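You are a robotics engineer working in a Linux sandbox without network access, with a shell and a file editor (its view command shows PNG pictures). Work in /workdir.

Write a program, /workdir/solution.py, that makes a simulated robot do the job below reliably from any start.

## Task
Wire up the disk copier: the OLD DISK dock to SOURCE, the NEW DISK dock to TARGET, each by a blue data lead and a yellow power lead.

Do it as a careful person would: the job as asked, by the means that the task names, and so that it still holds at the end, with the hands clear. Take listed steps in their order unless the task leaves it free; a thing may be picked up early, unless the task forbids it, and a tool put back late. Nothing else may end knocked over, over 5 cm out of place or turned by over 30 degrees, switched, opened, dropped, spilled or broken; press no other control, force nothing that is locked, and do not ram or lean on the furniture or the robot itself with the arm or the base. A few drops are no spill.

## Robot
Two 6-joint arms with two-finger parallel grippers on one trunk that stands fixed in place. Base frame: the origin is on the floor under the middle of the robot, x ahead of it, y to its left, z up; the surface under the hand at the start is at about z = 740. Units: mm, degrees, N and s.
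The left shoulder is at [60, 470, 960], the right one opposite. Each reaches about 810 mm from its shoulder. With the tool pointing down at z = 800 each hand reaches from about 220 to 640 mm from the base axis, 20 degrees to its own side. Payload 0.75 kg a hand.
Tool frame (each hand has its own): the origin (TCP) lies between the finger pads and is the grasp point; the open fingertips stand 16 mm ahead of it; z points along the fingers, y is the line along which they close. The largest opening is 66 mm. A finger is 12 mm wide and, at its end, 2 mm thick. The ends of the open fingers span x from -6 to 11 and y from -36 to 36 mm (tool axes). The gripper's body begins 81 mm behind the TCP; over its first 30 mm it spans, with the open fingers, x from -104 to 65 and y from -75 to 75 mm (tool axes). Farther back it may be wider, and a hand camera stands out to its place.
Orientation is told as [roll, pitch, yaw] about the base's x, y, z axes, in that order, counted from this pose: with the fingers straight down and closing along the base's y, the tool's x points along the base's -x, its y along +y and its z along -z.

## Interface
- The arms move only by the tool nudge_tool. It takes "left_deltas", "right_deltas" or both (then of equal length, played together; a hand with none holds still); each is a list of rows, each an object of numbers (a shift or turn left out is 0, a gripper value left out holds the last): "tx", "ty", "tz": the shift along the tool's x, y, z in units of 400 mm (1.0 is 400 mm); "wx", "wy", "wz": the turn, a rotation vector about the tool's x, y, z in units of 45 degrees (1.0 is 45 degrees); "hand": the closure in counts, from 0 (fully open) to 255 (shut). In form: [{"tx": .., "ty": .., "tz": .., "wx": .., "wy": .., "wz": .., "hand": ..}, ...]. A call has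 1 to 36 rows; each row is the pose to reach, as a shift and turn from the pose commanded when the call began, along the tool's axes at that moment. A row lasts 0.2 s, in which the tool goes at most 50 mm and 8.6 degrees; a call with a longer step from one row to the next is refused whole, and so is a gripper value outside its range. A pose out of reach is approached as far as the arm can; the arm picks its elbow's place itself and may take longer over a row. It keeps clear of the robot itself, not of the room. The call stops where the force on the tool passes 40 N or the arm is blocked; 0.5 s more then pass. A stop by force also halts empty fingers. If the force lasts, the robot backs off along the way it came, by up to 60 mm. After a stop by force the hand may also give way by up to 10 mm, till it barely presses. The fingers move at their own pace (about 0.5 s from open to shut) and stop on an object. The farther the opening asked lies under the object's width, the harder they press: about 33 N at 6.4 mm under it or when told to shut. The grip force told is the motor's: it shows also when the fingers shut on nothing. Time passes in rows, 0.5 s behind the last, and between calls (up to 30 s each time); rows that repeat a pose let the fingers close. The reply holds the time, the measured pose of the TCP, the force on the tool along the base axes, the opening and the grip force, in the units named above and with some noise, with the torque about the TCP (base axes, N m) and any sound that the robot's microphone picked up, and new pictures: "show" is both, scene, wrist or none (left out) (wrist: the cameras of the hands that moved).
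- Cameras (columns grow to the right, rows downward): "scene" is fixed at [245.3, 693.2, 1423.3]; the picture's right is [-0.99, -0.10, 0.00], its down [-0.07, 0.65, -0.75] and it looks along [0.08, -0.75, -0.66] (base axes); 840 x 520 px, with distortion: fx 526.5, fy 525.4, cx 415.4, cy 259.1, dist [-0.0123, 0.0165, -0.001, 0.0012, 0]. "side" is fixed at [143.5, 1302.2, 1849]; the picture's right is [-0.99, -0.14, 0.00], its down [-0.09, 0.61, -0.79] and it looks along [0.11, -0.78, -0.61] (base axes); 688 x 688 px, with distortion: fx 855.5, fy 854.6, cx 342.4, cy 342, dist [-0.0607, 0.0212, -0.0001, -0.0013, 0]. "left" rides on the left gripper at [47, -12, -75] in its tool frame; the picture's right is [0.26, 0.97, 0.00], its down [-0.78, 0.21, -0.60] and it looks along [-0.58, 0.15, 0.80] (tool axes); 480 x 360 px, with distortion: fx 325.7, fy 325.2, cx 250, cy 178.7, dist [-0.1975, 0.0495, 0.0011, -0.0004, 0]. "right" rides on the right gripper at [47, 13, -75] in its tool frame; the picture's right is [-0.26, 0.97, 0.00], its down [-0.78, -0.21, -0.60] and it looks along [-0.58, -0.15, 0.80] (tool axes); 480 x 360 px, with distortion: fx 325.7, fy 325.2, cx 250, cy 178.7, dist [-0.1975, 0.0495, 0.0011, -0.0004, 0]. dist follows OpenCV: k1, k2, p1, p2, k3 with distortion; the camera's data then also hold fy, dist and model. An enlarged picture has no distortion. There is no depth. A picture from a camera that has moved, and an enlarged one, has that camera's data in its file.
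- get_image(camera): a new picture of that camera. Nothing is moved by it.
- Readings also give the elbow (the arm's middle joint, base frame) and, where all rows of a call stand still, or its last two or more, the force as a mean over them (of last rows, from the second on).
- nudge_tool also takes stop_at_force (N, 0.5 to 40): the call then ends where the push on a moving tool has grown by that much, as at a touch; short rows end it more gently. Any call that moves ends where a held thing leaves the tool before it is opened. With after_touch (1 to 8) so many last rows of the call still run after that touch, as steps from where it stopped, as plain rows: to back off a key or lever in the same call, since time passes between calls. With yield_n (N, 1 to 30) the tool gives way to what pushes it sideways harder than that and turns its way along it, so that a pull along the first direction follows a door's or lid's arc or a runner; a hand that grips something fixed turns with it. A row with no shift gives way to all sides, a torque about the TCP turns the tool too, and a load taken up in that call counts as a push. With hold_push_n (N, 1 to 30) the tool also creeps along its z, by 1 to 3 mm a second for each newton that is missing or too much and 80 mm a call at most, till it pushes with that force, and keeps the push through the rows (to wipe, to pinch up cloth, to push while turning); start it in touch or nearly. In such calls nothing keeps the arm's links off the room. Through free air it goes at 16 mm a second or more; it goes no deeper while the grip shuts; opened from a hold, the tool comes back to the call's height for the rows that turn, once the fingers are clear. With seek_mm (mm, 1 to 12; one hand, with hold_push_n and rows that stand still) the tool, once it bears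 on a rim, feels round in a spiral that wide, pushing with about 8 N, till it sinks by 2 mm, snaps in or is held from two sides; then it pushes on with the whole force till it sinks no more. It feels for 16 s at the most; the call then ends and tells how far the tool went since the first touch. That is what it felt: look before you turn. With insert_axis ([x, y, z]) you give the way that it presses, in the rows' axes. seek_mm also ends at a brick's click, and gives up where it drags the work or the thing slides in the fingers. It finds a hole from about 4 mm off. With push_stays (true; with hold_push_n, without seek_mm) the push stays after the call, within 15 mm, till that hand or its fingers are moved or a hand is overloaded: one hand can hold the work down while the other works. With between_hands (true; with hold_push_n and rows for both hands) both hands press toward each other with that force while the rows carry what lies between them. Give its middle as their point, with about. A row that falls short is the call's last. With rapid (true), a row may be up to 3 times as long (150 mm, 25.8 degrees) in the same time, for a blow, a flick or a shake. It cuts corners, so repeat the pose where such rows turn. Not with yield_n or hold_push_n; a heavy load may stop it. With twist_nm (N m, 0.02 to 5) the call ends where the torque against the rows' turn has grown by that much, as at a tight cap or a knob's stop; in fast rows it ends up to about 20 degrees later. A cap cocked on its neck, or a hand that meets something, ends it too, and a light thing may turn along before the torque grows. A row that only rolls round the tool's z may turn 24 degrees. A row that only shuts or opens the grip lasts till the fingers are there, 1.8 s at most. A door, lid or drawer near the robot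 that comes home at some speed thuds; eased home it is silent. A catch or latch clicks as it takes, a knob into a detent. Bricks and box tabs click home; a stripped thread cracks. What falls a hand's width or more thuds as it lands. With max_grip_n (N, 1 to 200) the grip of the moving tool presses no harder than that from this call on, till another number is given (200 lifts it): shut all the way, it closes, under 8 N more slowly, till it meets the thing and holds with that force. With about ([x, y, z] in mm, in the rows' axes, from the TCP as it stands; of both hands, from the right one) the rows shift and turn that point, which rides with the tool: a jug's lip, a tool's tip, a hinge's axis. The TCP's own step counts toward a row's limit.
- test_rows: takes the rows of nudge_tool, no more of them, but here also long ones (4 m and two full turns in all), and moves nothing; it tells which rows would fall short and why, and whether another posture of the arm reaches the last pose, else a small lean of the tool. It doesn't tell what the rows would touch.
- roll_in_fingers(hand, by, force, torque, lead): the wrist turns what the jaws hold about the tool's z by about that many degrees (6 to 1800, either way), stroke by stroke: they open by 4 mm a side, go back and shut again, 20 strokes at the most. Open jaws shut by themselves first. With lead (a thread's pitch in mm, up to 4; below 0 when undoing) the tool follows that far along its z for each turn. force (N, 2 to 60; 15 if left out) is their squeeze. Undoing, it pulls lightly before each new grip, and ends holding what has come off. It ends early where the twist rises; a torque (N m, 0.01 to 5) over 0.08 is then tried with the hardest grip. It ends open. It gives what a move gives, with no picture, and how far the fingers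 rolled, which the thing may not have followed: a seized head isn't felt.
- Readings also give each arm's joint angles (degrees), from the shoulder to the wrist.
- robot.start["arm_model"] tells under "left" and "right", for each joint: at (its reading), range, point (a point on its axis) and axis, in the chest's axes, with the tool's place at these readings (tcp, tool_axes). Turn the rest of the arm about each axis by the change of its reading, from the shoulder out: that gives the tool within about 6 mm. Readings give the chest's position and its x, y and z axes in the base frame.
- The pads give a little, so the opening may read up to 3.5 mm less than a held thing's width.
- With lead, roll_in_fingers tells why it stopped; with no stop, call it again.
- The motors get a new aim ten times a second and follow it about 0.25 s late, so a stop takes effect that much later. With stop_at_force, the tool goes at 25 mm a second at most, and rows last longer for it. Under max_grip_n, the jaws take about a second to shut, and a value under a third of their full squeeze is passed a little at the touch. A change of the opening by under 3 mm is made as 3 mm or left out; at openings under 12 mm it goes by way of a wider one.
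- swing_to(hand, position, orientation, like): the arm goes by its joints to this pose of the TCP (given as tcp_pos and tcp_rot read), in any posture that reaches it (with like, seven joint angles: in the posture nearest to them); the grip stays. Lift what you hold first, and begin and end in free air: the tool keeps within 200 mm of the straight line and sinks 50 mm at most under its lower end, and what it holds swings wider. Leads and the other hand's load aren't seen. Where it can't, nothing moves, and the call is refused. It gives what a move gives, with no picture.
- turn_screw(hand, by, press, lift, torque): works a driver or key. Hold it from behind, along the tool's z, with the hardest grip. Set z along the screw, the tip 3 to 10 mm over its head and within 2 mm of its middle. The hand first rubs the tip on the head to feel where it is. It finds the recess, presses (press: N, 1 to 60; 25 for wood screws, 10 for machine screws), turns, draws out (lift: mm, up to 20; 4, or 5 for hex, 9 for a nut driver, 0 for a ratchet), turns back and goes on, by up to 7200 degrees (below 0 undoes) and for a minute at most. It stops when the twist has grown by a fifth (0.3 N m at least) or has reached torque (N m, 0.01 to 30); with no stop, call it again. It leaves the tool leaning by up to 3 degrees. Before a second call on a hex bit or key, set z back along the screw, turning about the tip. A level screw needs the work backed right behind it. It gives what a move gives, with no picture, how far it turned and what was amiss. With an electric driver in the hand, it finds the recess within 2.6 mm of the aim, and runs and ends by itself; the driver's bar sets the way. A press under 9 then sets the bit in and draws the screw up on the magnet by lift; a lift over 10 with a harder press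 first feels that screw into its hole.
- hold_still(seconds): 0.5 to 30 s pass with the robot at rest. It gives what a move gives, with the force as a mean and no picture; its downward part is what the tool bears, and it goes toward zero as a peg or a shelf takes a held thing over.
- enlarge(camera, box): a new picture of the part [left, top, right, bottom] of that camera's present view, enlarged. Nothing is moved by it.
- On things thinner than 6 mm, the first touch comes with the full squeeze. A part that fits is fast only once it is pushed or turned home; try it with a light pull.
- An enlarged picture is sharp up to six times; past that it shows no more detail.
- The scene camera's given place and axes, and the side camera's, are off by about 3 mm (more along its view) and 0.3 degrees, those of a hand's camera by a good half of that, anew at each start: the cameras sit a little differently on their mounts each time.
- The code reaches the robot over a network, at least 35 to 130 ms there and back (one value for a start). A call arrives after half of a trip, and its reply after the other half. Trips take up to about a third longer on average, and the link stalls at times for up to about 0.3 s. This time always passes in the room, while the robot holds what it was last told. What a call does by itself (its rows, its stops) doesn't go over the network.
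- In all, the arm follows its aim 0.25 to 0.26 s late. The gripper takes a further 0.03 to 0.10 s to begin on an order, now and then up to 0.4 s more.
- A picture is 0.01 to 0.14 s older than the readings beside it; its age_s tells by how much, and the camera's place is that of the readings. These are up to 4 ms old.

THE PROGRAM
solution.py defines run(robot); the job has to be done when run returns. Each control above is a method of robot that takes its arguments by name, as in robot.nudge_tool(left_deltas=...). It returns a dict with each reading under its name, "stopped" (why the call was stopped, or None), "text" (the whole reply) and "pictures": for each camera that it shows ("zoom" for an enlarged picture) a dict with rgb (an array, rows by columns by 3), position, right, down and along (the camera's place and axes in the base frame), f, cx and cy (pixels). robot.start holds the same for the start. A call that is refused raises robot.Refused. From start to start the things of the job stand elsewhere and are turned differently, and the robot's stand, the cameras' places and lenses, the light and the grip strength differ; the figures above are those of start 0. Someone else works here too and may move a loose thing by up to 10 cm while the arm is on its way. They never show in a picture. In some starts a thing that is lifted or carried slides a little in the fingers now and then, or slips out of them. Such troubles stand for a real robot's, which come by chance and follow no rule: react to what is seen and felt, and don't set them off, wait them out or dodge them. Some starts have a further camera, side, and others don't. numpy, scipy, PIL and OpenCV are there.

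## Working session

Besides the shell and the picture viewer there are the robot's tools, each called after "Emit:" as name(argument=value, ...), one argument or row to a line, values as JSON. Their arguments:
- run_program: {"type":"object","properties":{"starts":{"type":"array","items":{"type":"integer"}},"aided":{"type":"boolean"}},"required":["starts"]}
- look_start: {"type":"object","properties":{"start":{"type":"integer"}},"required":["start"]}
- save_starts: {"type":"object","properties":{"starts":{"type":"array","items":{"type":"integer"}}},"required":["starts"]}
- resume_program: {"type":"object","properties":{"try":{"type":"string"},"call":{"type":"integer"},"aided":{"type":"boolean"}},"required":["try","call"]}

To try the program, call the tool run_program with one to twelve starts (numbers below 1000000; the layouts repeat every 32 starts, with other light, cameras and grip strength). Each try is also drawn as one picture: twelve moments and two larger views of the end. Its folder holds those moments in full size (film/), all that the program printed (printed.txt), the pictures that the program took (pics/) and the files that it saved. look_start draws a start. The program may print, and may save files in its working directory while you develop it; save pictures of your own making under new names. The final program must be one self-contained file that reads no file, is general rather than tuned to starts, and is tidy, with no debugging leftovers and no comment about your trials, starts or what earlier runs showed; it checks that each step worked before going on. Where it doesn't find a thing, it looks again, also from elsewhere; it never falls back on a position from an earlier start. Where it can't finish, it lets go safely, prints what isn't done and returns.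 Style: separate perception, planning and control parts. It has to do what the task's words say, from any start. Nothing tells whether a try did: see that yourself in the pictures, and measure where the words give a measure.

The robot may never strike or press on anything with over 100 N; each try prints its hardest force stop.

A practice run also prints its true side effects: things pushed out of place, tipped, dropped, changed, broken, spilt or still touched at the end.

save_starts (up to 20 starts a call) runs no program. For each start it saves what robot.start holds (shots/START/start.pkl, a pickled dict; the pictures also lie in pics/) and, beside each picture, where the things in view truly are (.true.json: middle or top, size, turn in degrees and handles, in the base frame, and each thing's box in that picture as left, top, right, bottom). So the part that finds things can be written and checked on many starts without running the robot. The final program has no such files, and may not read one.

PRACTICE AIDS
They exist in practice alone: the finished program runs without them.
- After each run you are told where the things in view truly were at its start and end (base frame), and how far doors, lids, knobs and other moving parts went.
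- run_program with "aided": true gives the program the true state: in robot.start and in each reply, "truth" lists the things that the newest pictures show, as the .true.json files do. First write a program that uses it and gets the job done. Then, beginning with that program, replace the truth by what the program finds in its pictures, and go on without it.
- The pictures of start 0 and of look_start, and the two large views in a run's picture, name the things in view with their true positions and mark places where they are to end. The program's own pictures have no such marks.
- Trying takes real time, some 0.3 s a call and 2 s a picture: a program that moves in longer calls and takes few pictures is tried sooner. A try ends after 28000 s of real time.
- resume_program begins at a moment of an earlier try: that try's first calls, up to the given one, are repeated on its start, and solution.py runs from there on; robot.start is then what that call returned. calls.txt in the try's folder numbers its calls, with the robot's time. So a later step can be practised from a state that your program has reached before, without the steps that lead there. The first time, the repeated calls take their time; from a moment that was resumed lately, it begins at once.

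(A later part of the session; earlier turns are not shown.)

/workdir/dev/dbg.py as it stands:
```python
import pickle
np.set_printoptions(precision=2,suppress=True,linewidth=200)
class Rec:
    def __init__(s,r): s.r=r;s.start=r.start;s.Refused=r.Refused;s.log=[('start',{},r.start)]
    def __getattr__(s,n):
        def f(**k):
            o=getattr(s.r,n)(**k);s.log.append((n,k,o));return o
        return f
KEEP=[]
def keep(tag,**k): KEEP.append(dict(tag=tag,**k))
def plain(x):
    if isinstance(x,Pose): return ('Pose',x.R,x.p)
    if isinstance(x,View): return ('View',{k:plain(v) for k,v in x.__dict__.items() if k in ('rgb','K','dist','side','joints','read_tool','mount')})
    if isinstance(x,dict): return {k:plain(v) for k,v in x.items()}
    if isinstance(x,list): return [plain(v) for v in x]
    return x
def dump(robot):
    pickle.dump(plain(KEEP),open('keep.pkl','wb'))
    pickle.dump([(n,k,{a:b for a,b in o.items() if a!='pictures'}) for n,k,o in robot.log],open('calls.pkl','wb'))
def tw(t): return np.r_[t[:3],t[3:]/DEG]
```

View /workdir/v.png

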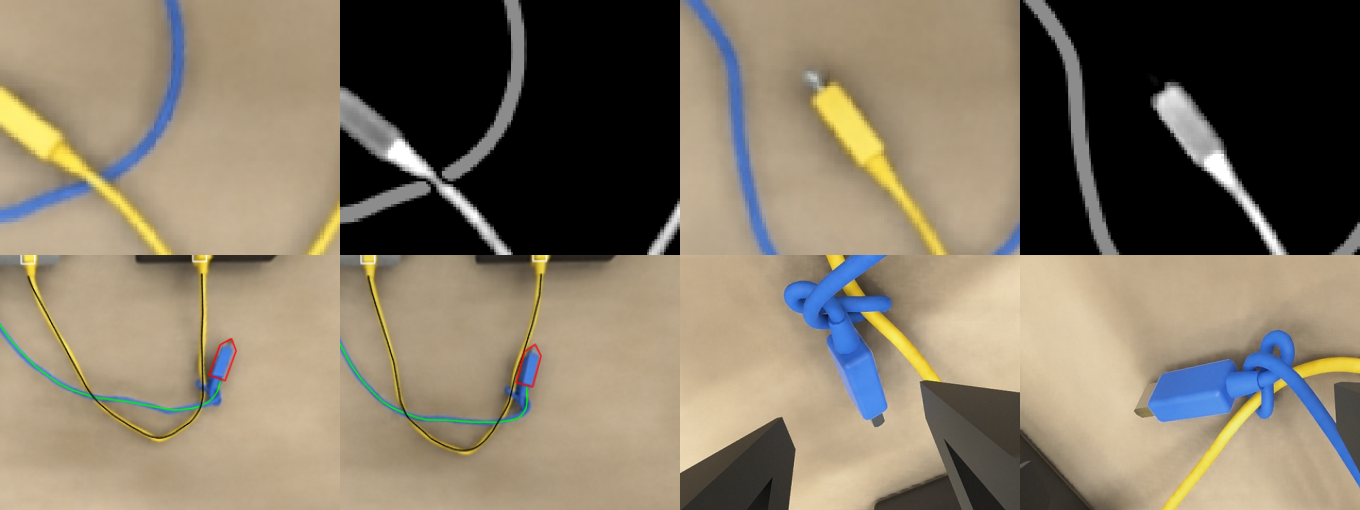

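```bash
cd /workdir && wc -l src/*.py && cat build.sh
```

```text
   145 src/a_geometry.py
   198 src/b_models.py
   194 src/c_vision.py
   145 src/d_world.py
   216 src/e_plugs.py
   287 src/f_table.py
   387 src/g_planning.py
   180 src/h_control.py
   268 src/i_skills.py
   169 src/j_job.py
  2189 total
cd /workdir; cat src/*.py dev/dbg.py dev/hooks.py "$@" > solution.py; python3 -m py_compile solution.py
```

```bash
cd /workdir && cat src/a_geometry.py src/b_models.py src/c_vision.py
```

```text
"""Wires up the disk copier: OLD DISK to SOURCE and NEW DISK to TARGET, by data and power leads.

Parts: geometry, models of the things, perception, planning, control, and the job itself.
Units are mm, N and radians unless a name or a call says degrees.
"""
import itertools
from collections import Counter
from contextlib import suppress
from dataclasses import dataclass, replace

import cv2
import numpy as np
from scipy import ndimage
from scipy.spatial.transform import Rotation

# ======================================================================================
# Geometry
# ======================================================================================

DEG = np.pi / 180
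EX, EY, EZ = np.eye(3)
TOOL_DOWN = np.diag([-1.0, 1.0, -1.0])


def turn(vector):
    """The rotation matrix of a rotation vector."""
    return cv2.Rodrigues(np.asarray(vector, float))[0]


def turn_vector(matrix):
    return Rotation.from_matrix(matrix).as_rotvec()


def squared_up(matrix):
    """The rotation nearest to a matrix of rounded axes."""
    u, _, v = np.linalg.svd(np.asarray(matrix, float))
    return u @ v


def cross_matrix(v):
    return np.array([[0, -v[2], v[1]], [v[2], 0, -v[0]], [-v[1], v[0], 0]])


def unit(v):
    return v / max(np.linalg.norm(v), 1e-9)


def wrapped(angle):
    return (angle + np.pi) % (2 * np.pi) - np.pi


class Pose:
    """A rigid frame: axes R (as columns) and origin p."""

    def __init__(self, R=None, p=(0.0, 0.0, 0.0)):
        self.R = np.eye(3) if R is None else R
        self.p = np.array(p, float)

    @staticmethod
    def from_reading(position, degrees):
        return Pose(Rotation.from_euler("xyz", degrees, degrees=True).as_matrix() @ TOOL_DOWN, position)

    def reading(self):
        return self.p.tolist(), Rotation.from_matrix(self.R @ TOOL_DOWN).as_euler("xyz", degrees=True).tolist()

    def __matmul__(self, other):
        return Pose(self.R @ other.R, self.R @ other.p + self.p)

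    def __call__(self, points):
        return np.asarray(points, float) @ self.R.T + self.p

    def inverse(self):
        return Pose(self.R.T, -self.R.T @ self.p)

    def moved(self, twist):
        """Shifted by twist[:3] and turned by twist[3:] about its own origin, along the outer axes."""
        return Pose(turn(twist[3:]) @ self.R, self.p + twist[:3])

    def shifted(self, shift):
        return Pose(self.R, self.p + shift)

    def twist_to(self, other):
        return np.r_[other.p - self.p, turn_vector(other.R @ self.R.T)]


def tool_pose(position, lean=0.0, yaw=0.0):
    """A tool whose fingers lean forward from straight down, heading along yaw."""
    return Pose(turn(EZ * yaw) @ turn(-EY * lean) @ TOOL_DOWN, position)


def carried_twist(origin, point):
    """Maps a twist about origin to the same motion told as a twist about point."""
    matrix = np.eye(6)
    matrix[:3, 3:] = -cross_matrix(point - origin)
    return matrix


class Kinematics:
    """One arm's chain of six joints, in the base frame."""

    def __init__(self, start, side):
        model = start["arm_model"][side]
        chest = Pose(squared_up(np.transpose(start["chest axes"])), start["chest position"])
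        self.used = [i for i, axis in enumerate(model["axis"]) if np.linalg.norm(axis) > 0.5]
        self.zero = np.radians(model["at"])[self.used]
        self.limits = np.radians(model["range"])[self.used]
        self.points = chest(model["point"])[self.used]
        self.axes = np.array([unit(chest.R @ model["axis"][i]) for i in self.used])
        self.tool = chest @ Pose(squared_up(np.transpose(model["tool_axes"])), model["tcp"])

    def forward(self, joints):
        """The tool's pose and the Jacobian."""
        frame, points, axes = Pose(), [], []
        for point, axis, angle in zip(self.points, self.axes, joints - self.zero):
            points.append(frame(point))
            axes.append(frame.R @ axis)
            R = turn(axis * angle)
            frame = frame @ Pose(R, point - R @ point)
        tool = frame @ self.tool
        return tool, np.r_[np.cross(axes, tool.p - points).T, np.transpose(axes)]

    def within_range(self, joints, margin):
        return np.clip(joints, self.limits[:, 0] + margin, self.limits[:, 1] - margin)

    def inverse(self, pose, joints):
        """The joint angles for a pose, in the posture of the given ones."""
        weights = np.array([1, 1, 1, 200, 200, 200])
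        for _ in range(40):
            tool, jacobian = self.forward(joints)
            A = jacobian * weights[:, None]
            step = np.linalg.solve(A.T @ A + np.eye(6), A.T @ (tool.twist_to(pose) * weights))
            joints = joints + step * min(1.0, 0.3 / (np.abs(step).max() + 1e-12))
            if np.abs(step).max() < 1e-6:
                break
        return joints

    def fit(self, pose, degrees):
        """The joint angles that best agree with both the rounded pose and the rounded angles."""
        joints = np.radians(degrees)[self.used]
        tool, jacobian = self.forward(joints)
        weights = np.array([1, 1, 1, 1 / DEG, 1 / DEG, 1 / DEG])
        A = jacobian * weights[:, None]
        return joints + np.linalg.solve(A.T @ A + np.eye(6) / DEG ** 2, A.T @ (tool.twist_to(pose) * weights))


# ======================================================================================
# Models of the things
# ======================================================================================

TABLE_Z = 740.0
SOCKET_HEIGHT = 52.7


def arc(x, y, rx, ry, first, last, count=14):
    t = np.radians(np.linspace(first, last, count))
    c, s = (np.sign(v) * np.abs(v) ** 0.9 for v in (np.cos(t), np.sin(t)))
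    return list(zip(x + rx * c, y + ry * s))


# The strokes of each capital letter in a unit square.
GLYPHS = {
    "A": [[(0, -.05), (.5, 1.03), (1, -.05)], [(.17, .3), (.83, .3)]],
    "C": [arc(.52, .5, .52, .51, 32, 328, 24)],
    "D": [[(0, 0), (0, 1)] + arc(.4, .5, .6, .5, 90, -90) + [(0, 0)]],
    "E": [[(1, 0), (0, 0), (0, 1), (.97, 1)], [(0, .52), (.9, .52)]],
    "G": [arc(.52, .5, .52, .51, 34, 315, 24) + [(1, .16), (1, .44), (.6, .44)]],
    "I": [[(.5, 0), (.5, 1)]],
    "K": [[(0, 0), (0, 1)], [(0, .35), (.9, 1)], [(.3, .56), (1, 0)]],
    "L": [[(0, 1), (0, 0), (1, 0)]],
    "N": [[(0, 0), (0, 1), (1, 0), (1, 1)]],
    "O": [arc(.5, .5, .5, .51, 0, 360, 30)],
    "P": [[(0, 0), (0, 1)] + arc(.55, .71, .45, .29, 90, -90) + [(0, .42)]],
    "R": [[(0, 0), (0, 1)] + arc(.55, .72, .4, .28, 90, -90) + [(0, .44)], [(.52, .44), (1, -.03)]],
    "S": [arc(.5, .76, .46, .25, 20, 255) + arc(.5, .25, .5, .26, 75, -165)],
    "T": [[(0, 1), (1, 1)], [(.5, 1), (.5, 0)]],
    "U": [[(0, 1)] + arc(.5, .35, .5, .36, 180, 360) + [(1, 1)]],
    "W": [[(0, 1.03), (.25, 0), (.5, 1), (.75, 0), (1, 1.03)]],
}

# Each printed word: its foot and head over the table, its stroke, and each letter's left and right.
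WORDS = {
    "DATA": (29.1, 37.7, 1.4, [-16.2, -9.1, -7.1, 1.0, 1.6, 8.1, 8.9, 17.0]),
    "POWER": (30.2, 36.4, 1.1, [-17.6, -13.3, -11.4, -5.6, -4.2, 4.2, 5.9, 9.9, 12.4, 17.3]),
    "SOURCE": (76.1, 85.1, 1.8, [-85.5, -78.4, -75.1, -66.5, -62.8, -55.7, -51.4, -43.9, -40.7, -32.5, -29.2, -22.6]),
    "TARGET": (75.8, 85.3, 1.9, [21.5, 29.2, 30.6, 39.7, 43.4, 51.4, 54.8, 64.0, 68.1, 75.1, 78.1, 85.6]),
    "OLD DISK": (69.2, 80.6, 2.7,
                 [-46.0, -34.8, -29.8, -22.2, -17.5, -8.0, 2.5, 12.0, 16.6, 17.3, 21.9, 31.2, 36.0, 45.6]),
    "NEW DISK": (69.4, 80.4, 2.5,
                 [-46.0, -37.2, -31.9, -23.8, -20.5, -4.6, 4.7, 13.8, 18.4, 19.0, 23.5, 32.4, 36.9, 46.2]),
}


class Face:
    """The printed front of a box, drawn in grey: u runs to the right from its middle, v up from the table."""

    SCALE = 8
    TOP, BOTTOM = 95, 15
    # A socket's mouth stands a little proud of the print, so from above it looks lower than it is.
    HOLE_V = SOCKET_HEIGHT - 0.2

    def __init__(self, half_width, light, words, sockets):
        self.half_width = half_width
        self.sockets = sockets
        ground, self.ink = (200, 40) if light else (40, 200)
        self.canvas = np.full(((self.TOP - self.BOTTOM) * self.SCALE, 2 * half_width * self.SCALE), ground, np.uint8)
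        for word in words:
            self._word(word, 0)
        for (_, kind), u in sockets.items():
            self._word(kind.upper(), u)
            if not light:
                self._plate(u, SOCKET_HEIGHT, 12.05, 8.55, 170)
            if kind == "data":
                self._plate(u, self.HOLE_V, 6.7, 2.9, 30)
            else:
                angles = np.linspace(0, 2 * np.pi, 24, endpoint=False)
                self._fill(np.c_[u + 3.27 * np.cos(angles), self.HOLE_V + 3.27 * np.sin(angles)], 30)
        if light:
            frame = np.array([(4.5, 23.0), (103.3, 23.0), (105.3, 25.0), (105.3, 87.5), (103.3, 89.5),
                              (4.5, 89.5), (2.5, 87.5), (2.5, 25.0), (4.5, 23.0)])
            self._stroke(frame, 0.7)
            self._stroke(frame * [-1, 1], 0.7)
        self.picture = self.canvas.astype(np.float32)

    def _fill(self, corners, shade):
        points = (np.array(corners) * [1, -1] + [self.half_width, self.TOP]) * self.SCALE * 16 - 8
        cv2.fillConvexPoly(self.canvas, np.round(points).astype(np.int32), shade, cv2.LINE_AA, 4)

    def _plate(self, u, v, half_u, half_v, shade):
        half = np.array([half_u, half_v]) - 0.5 / self.SCALE
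        self._fill([u, v] + half * [(-1, -1), (1, -1), (1, 1), (-1, 1)], shade)

    def _stroke(self, points, width):
        half = width / 2 - 0.5 / self.SCALE
            if np.hypot(*(b - a)) > 1e-6:
                way = unit(b - a)
                side = np.array([-way[1], way[0]]) * half
                end = way * half * (1 if np.abs(way).max() > 0.999 else 0.3)
                self._fill([a - end + side, b + end + side, b + end - side, a - end - side], self.ink)

    def _word(self, word, u):
        foot, head, width, edges = WORDS[word]
        for letter, left, right in zip(word.replace(" ", ""), edges[::2], edges[1::2]):
            for line in GLYPHS[letter]:
                self._stroke(np.array(line) * [right - left, head - foot] + [left + u, foot], width)


FACES = {
    "copier": Face(110, True, ["SOURCE", "TARGET"], {("SOURCE", "power"): -80, ("SOURCE", "data"): -28,
                                                     ("TARGET", "data"): 28, ("TARGET", "power"): 80}),
    "old dock": Face(60, False, ["OLD DISK"], {("OLD DISK", "data"): -25, ("OLD DISK", "power"): 25}),
    "new dock": Face(60, False, ["NEW DISK"], {("NEW DISK", "power"): -25, ("NEW DISK", "data"): 25}),
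}
# Each box as blocks: how far behind its face they begin and end, their half width and their height.
DOCK_BLOCKS = [(0, 85, 63, 89), (42, 70, 52, 187)]
BLOCKS = {"copier": [(0, 125, 111, 113)], "old dock": DOCK_BLOCKS, "new dock": DOCK_BLOCKS}
# The axes u, v and outward of a face that looks at the robot.
FACE_AXES = np.array([[0.0, 0, -1], [-1, 0, 0], [0, 1, 0]])


def face_with(label):
    """The name of the face on which the sockets with this label are."""
    return next(name for name, face in FACES.items() if (label, "data") in face.sockets)


@dataclass
class PlugShape:
    """A plug about its body's middle: x points to the metal nose, and z is up as it lies flat."""
    length: float
    width: float
    height: float
    rounding: float
    boot_length: float
    boot_radii: tuple
    nose_length: float
    cord_radius: float

    @property
    def tip(self):
        return EX * (self.length / 2 + self.nose_length)

    @property
    def tail(self):
        return -EX * (self.length / 2 + self.boot_length)

    @property
    def seat(self):
        """Its pose, pushed home, in the axes of a socket's mouth."""
        return Pose(p=-EX * (self.length / 2 - 0.3))

    def body(self):
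        a, b = np.meshgrid(np.linspace(0, np.pi / 2, 4), np.linspace(0, np.pi / 2, 4))
        corner = np.c_[(np.cos(a) * np.cos(b)).ravel(), (np.sin(a) * np.cos(b)).ravel(), np.sin(b).ravel()]
        corner = (corner - 1) * self.rounding + np.array([self.length, self.width, self.height]) / 2
        return np.vstack([corner * signs for signs in itertools.product((-1, 1), repeat=3)])

    def boot(self):
        return np.vstack([ring(-self.length / 2, self.boot_radii[0]), ring(self.tail[0], self.boot_radii[1])])

    def cord_stub(self):
        return np.vstack([ring(self.tail[0], self.cord_radius), ring(self.tail[0] - 40, self.cord_radius + 3)])


def ring(x, radius):
    angles = np.linspace(0, 2 * np.pi, 20, endpoint=False)
    return np.c_[np.full(20, x), radius * np.cos(angles), radius * np.sin(angles)]


PLUGS = {
    "data": PlugShape(30.0, 16.0, 10.0, 2.0, 10.0, (4.0, 2.85), 9.0, 2.2),
    "power": PlugShape(30.0, 11.0, 11.0, 2.0, 10.0, (4.2, 2.6), 10.0, 2.0),
}

CORD_LENGTH = 355.0
# The sockets to be joined, left to right; each pair takes one lead of each kind.
LINKS = (("OLD DISK", "SOURCE"), ("TARGET", "NEW DISK"))
SOCKETS = [(label, kind) for link in LINKS for label in link for kind in PLUGS]

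FULL_OPENING = 66.0
# A finger's cross-sections from its tip back: z, the x of its two edges, and its two faces' distance from the pad.
FINGER_SECTIONS = [(16, -6, 8, 0, 2), (-40, -23, 21, 4, 28), (-57, -29, 29, 6, 29)]

# The edges that outline the open fingertips for the left hand's camera, each with its finger on the same side.
FINGER_EDGES = [((-12.4, -36.1, -15.1), (-3.7, -33.9, 16.0)), ((-4.0, -33.1, 16.0), (8.0, -32.9, 16.0)),
                ((8.7, -35.1, 16.3), (13.2, -44.8, -6.2)), ((13.2, 44.9, -6.2), (8.5, 35.0, 16.2)),
                ((8.0, 32.8, 16.1), (-4.0, 33.2, 15.9)), ((-3.2, 34.3, 15.8), (-11.9, 35.7, -15.3))]


def finger_corners(opening, sign):
    """The corners of one finger, in the tool's axes."""
    return np.array([(x, sign * (opening / 2 + y), z) for z, *edges in FINGER_SECTIONS
                     for x in edges[:2] for y in edges[2:]], float)


def hand_points(opening):
    """Points all over the fingers, their rail and the housings over them, in the tool's axes."""
    parts = [finger_corners(opening, -1), finger_corners(opening, 1)]
    for spans in (((-22, 22), (-77, 77), (-72, -100)), ((-102, -60), (-22, 22), (-91, -130)),
                  ((38, 64), (-25, 25), (-68, -92))):
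        parts.append(np.array(list(itertools.product(*spans)), float))
    return np.vstack([np.linspace(a, b, 7) for part in parts for a, b in itertools.combinations(part, 2)])


# ======================================================================================
# Perception: pictures and the printed faces
# ======================================================================================

class View:
    """One picture of a hand's camera, with its lens and the arm's readings at that moment."""

    _rays = {}

    def __init__(self, picture, side, joints, read_tool, mount):
        self.rgb = picture["rgb"]
        self.grey = self.rgb.astype(np.float32).mean(axis=2)
        self.height, self.width = self.grey.shape
        self.K = np.array([[picture["f"], 0, picture["cx"]], [0, picture.get("fy", picture["f"]), picture["cy"]],
                           [0, 0, 1.0]])
        self.dist = np.array(picture.get("dist", np.zeros(5)), float)
        self.side, self.joints, self.read_tool, self.mount = side, joints, read_tool, mount

    def pixels(self, points):
        """The pixels of points given in the camera's axes."""
        k1, k2, p1, p2, _ = self.dist
        depth = np.maximum(points[..., 2], 1e-3)
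        x, y = points[..., 0] / depth, points[..., 1] / depth
        r = np.minimum(x * x + y * y, 2.0)
        gain = 1 + k1 * r + k2 * r * r
        u = x * gain + 2 * p1 * x * y + p2 * (r + 2 * x * x)
        v = y * gain + p1 * (r + 2 * y * y) + 2 * p2 * x * y
        return np.stack([self.K[0, 0] * u + self.K[0, 2], self.K[1, 1] * v + self.K[1, 2]], axis=-1)

    def rays(self):
        """Each pixel's line of sight in the camera's axes, at depth 1."""
        key = (self.K.tobytes(), self.dist.tobytes(), self.grey.shape)
        if key not in View._rays:
            if len(View._rays) > 8:
                View._rays.clear()
            grid = np.stack(np.meshgrid(np.arange(self.width), np.arange(self.height)), -1).astype(np.float32)
            flat = cv2.undistortPointsIter(grid.reshape(-1, 1, 2), self.K, self.dist, None, None, (1, 12, 0))
            View._rays[key] = np.dstack([flat.reshape(grid.shape), np.ones(self.grey.shape, np.float32)])
        return View._rays[key]

    def sample(self, image, pixels, outside=np.nan):
        pixels = np.clip(pixels, -50, 5000).astype(np.float32)
        return cv2.remap(image, pixels[..., 0], pixels[..., 1], cv2.INTER_LINEAR, borderValue=(outside,) * 4)


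def band_passed(image, fine, coarse):
    """The image's detail between two scales, with its contrast evened out."""
    known = np.isfinite(image)
    image = np.where(known, image, image[known].mean() if known.any() else 0).astype(np.float32)
    band = cv2.GaussianBlur(image, (0, 0), fine) - cv2.GaussianBlur(image, (0, 0), coarse)
    return band / np.sqrt(cv2.GaussianBlur(band * band, (0, 0), 6) + 25)


def search_face(view, camera, face):
    """Likely poses of an upright face in the camera's axes, best first, with no foreknowledge of its place."""
    small = cv2.resize(face.picture, None, fx=1 / face.SCALE, fy=1 / face.SCALE, interpolation=cv2.INTER_AREA)
    template = band_passed(small, 1.2, 4)
    left, top = -330, 140
    u, v = np.meshgrid(np.arange(left, -left) + 0.5, np.arange(top, -40, -1) - 0.5)
    grid = np.dstack([u, v, np.zeros_like(u)])
    found = []
    for ahead, roll in itertools.product(np.arange(400, 640, 12), (-5, 0, 5)):
        plane = camera.inverse() @ Pose(FACE_AXES @ turn(EZ * roll * DEG), [ahead, camera.p[1], TABLE_Z])
        flat = band_passed(view.sample(view.grey, view.pixels(plane(grid))), 1, 4)
        _, score, _, (i, j) = cv2.minMaxLoc(cv2.matchTemplate(flat, template, cv2.TM_CCORR))
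        found.append((score, Pose(plane.R, plane([left + i + face.half_width, top - j - face.TOP, 0]))))
    return [pose for _, pose in sorted(found, key=lambda item: -item[0])[:3]]


def drawn_face(view, face, pose):
    """The face as this camera would see it (NaN elsewhere), each pixel's u and v, and the pixels per mm."""
    plane = view.rays() @ np.linalg.inv(np.c_[pose.R[:, :2], pose.p]).T.astype(np.float32)
    uv = plane[..., :2] / np.maximum(plane[..., 2:], 1e-7)
    seen = (np.abs(uv[..., 0]) < face.half_width) & (uv[..., 1] > face.BOTTOM) & (uv[..., 1] < face.TOP)
    if seen.sum() < 400:
        return None
    middle = pose([*uv[seen].mean(axis=0), 0])
    scale = view.K[0, 0] / np.linalg.norm(middle)
    slant = np.sqrt(max(0.05, 1 - (pose.R[:, 1] @ unit(middle)) ** 2))
    blur = 0.75 * face.SCALE / scale
    soft = cv2.GaussianBlur(face.picture, (0, 0), blur, sigmaY=blur / slant)
    image = view.sample(soft, (uv * [1, -1] + [face.half_width, face.TOP]) * face.SCALE - 0.5)
    image[~seen] = np.nan
    return image, uv, scale


def match_tile(grey, tile, slopes, x, y, reach):
    """The shift of a drawn tile in the picture, and the square root of its weight; None if it isn't there."""
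    half = len(tile) // 2
    x0, y0 = max(0, x - half - reach), max(0, y - half - reach)
    scores = cv2.matchTemplate(grey[y0:y + half + reach, x0:x + half + reach], tile, cv2.TM_CCOEFF_NORMED)
    dy, dx = np.indices(scores.shape) + np.array([y0 - y + half, x0 - x + half])[:, None, None]
    best = np.argmax(scores - 0.02 * np.hypot(dx, dy) / reach)
    if scores.flat[best] < 0.6:
        return None
    shift = np.array([dx.flat[best], dy.flat[best]], float)
    A = np.c_[slopes.reshape(-1, 2), tile.ravel(), np.ones(tile.size)].astype(float)
    normal = A.T @ A
    solver = np.linalg.inv(normal + np.diag([1, 1, 0, 0]) * 0.01 * (normal[0, 0] + normal[1, 1])) @ A.T
    for _ in range(3):
        patch = cv2.getRectSubPix(grey, tile.shape, (x - 0.5 + shift[0], y - 0.5 + shift[1])).ravel()
        fit = solver @ patch
        if fit[2] < 0.04:
            return None
        shift -= np.clip(fit[:2] / fit[2], -1, 1)
    likeness = np.corrcoef(patch, tile.ravel())[0, 1]
    if not likeness > 0.75:
        return None
    strengths, ways = np.linalg.eigh(normal[:2, :2])
    strengths = strengths / strengths[1]
    strengths[strengths < 0.08] = 0
    return shift, (ways * np.sqrt(strengths)).T * min(1.0, np.sqrt(0.05 / (1.001 - likeness ** 2)))


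@dataclass
class FaceMatches:
    """Points of a face, the pixels where they are seen, and the square roots of their weights."""
    points: np.ndarray
    pixels: np.ndarray
    weights: np.ndarray
    scale: float

    def errors(self, view, pose):
        return np.einsum("nij,nj->ni", self.weights, view.pixels(pose(self.points)) - self.pixels)


def match_face(view, face, pose, reach):
    """Finds small tiles of the face's print within reach pixels of where the pose puts them."""
    drawn = drawn_face(view, face, pose)
    if drawn is None:
        return None
    image, uv, scale = drawn
    half = int(np.clip(5 * scale, 7, 30))
    slopes = np.dstack(np.gradient(image)[::-1])
    rows, columns = np.nonzero(np.isfinite(image))
    found = []
    for y in range(max(half, rows.min()), min(view.height - half, rows.max()), half):
        for x in range(max(half, columns.min()), min(view.width - half, columns.max()), half):
            box = np.s_[y - half:y + half, x - half:x + half]
            if not np.isfinite(slopes[box]).all() or image[box].std() < 10:
                continue
            match = match_tile(view.grey, image[box], slopes[box], x, y, reach)
            if match is not None:
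                row, column = ndimage.center_of_mass((slopes[box] ** 2).sum(axis=2))
                row, column = round(row) + y - half, round(column) + x - half
                found.append(([*uv[row, column], 0], match[0] + [column, row], match[1]))
    return FaceMatches(*map(np.array, zip(*found)), scale) if len(found) >= 6 else None


def robust_step(errors, pose, tolerance):
    """The normal equations for a twist of the pose, with far-off rows of errors(pose) weighted down."""
    error = errors(pose)
    steps = np.array([1e-2] * 3 + [1e-4] * 3)
    slope = np.stack([(errors(pose.moved(twist)) - error) / step for twist, step in zip(np.diag(steps), steps)], -1)
    weight = 1 / (1 + (error ** 2).sum(axis=1) / tolerance ** 2) ** 2
    weighted = (slope * weight[:, None, None]).reshape(-1, 6)
    return weighted.T @ slope.reshape(-1, 6), -weighted.T @ error.ravel()


def fit_pose(errors, pose, prior, prior_information, noise, tolerances):
    """The pose that makes errors(pose) small and stays near a prior pose, and what the errors alone say of it."""
    for tolerance in tolerances:
        information, pull = robust_step(errors, pose, tolerance)
        information, pull = information / noise ** 2, pull / noise ** 2
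        step = np.linalg.solve(information + prior_information, pull + prior_information @ pose.twist_to(prior))
        pose, pull = pose.moved(step), pull - information @ step
    return pose, information, pull


@dataclass
class FaceFix:
    """A face's measured pose in the camera's axes, as normal equations about that pose."""
    pose: Pose
    information: np.ndarray
    pull: np.ndarray
    tiles: int


def track_face(view, face, prior, covariance, reaches):
    """Fits the face's print to the picture, beginning at a prior pose; None if too little of it is found."""
    pose, prior_information = prior, np.linalg.inv(covariance)
    for reach in reaches:
        matches = match_face(view, face, pose, reach)
        if matches is None:
            return None
        tolerance = max(0.8, 0.35 * matches.scale)
        pose, information, pull = fit_pose(lambda p: matches.errors(view, p), pose, prior, prior_information,
                                           0.6 * tolerance, np.geomspace(max(reach, tolerance), tolerance, 6))
    good = np.linalg.norm(matches.errors(view, pose), axis=1) < 0.7 * tolerance
    if good.sum() < 10 or good.mean() < 0.6:
        return None
    return FaceFix(pose, information, pull, int(good.sum()))
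```

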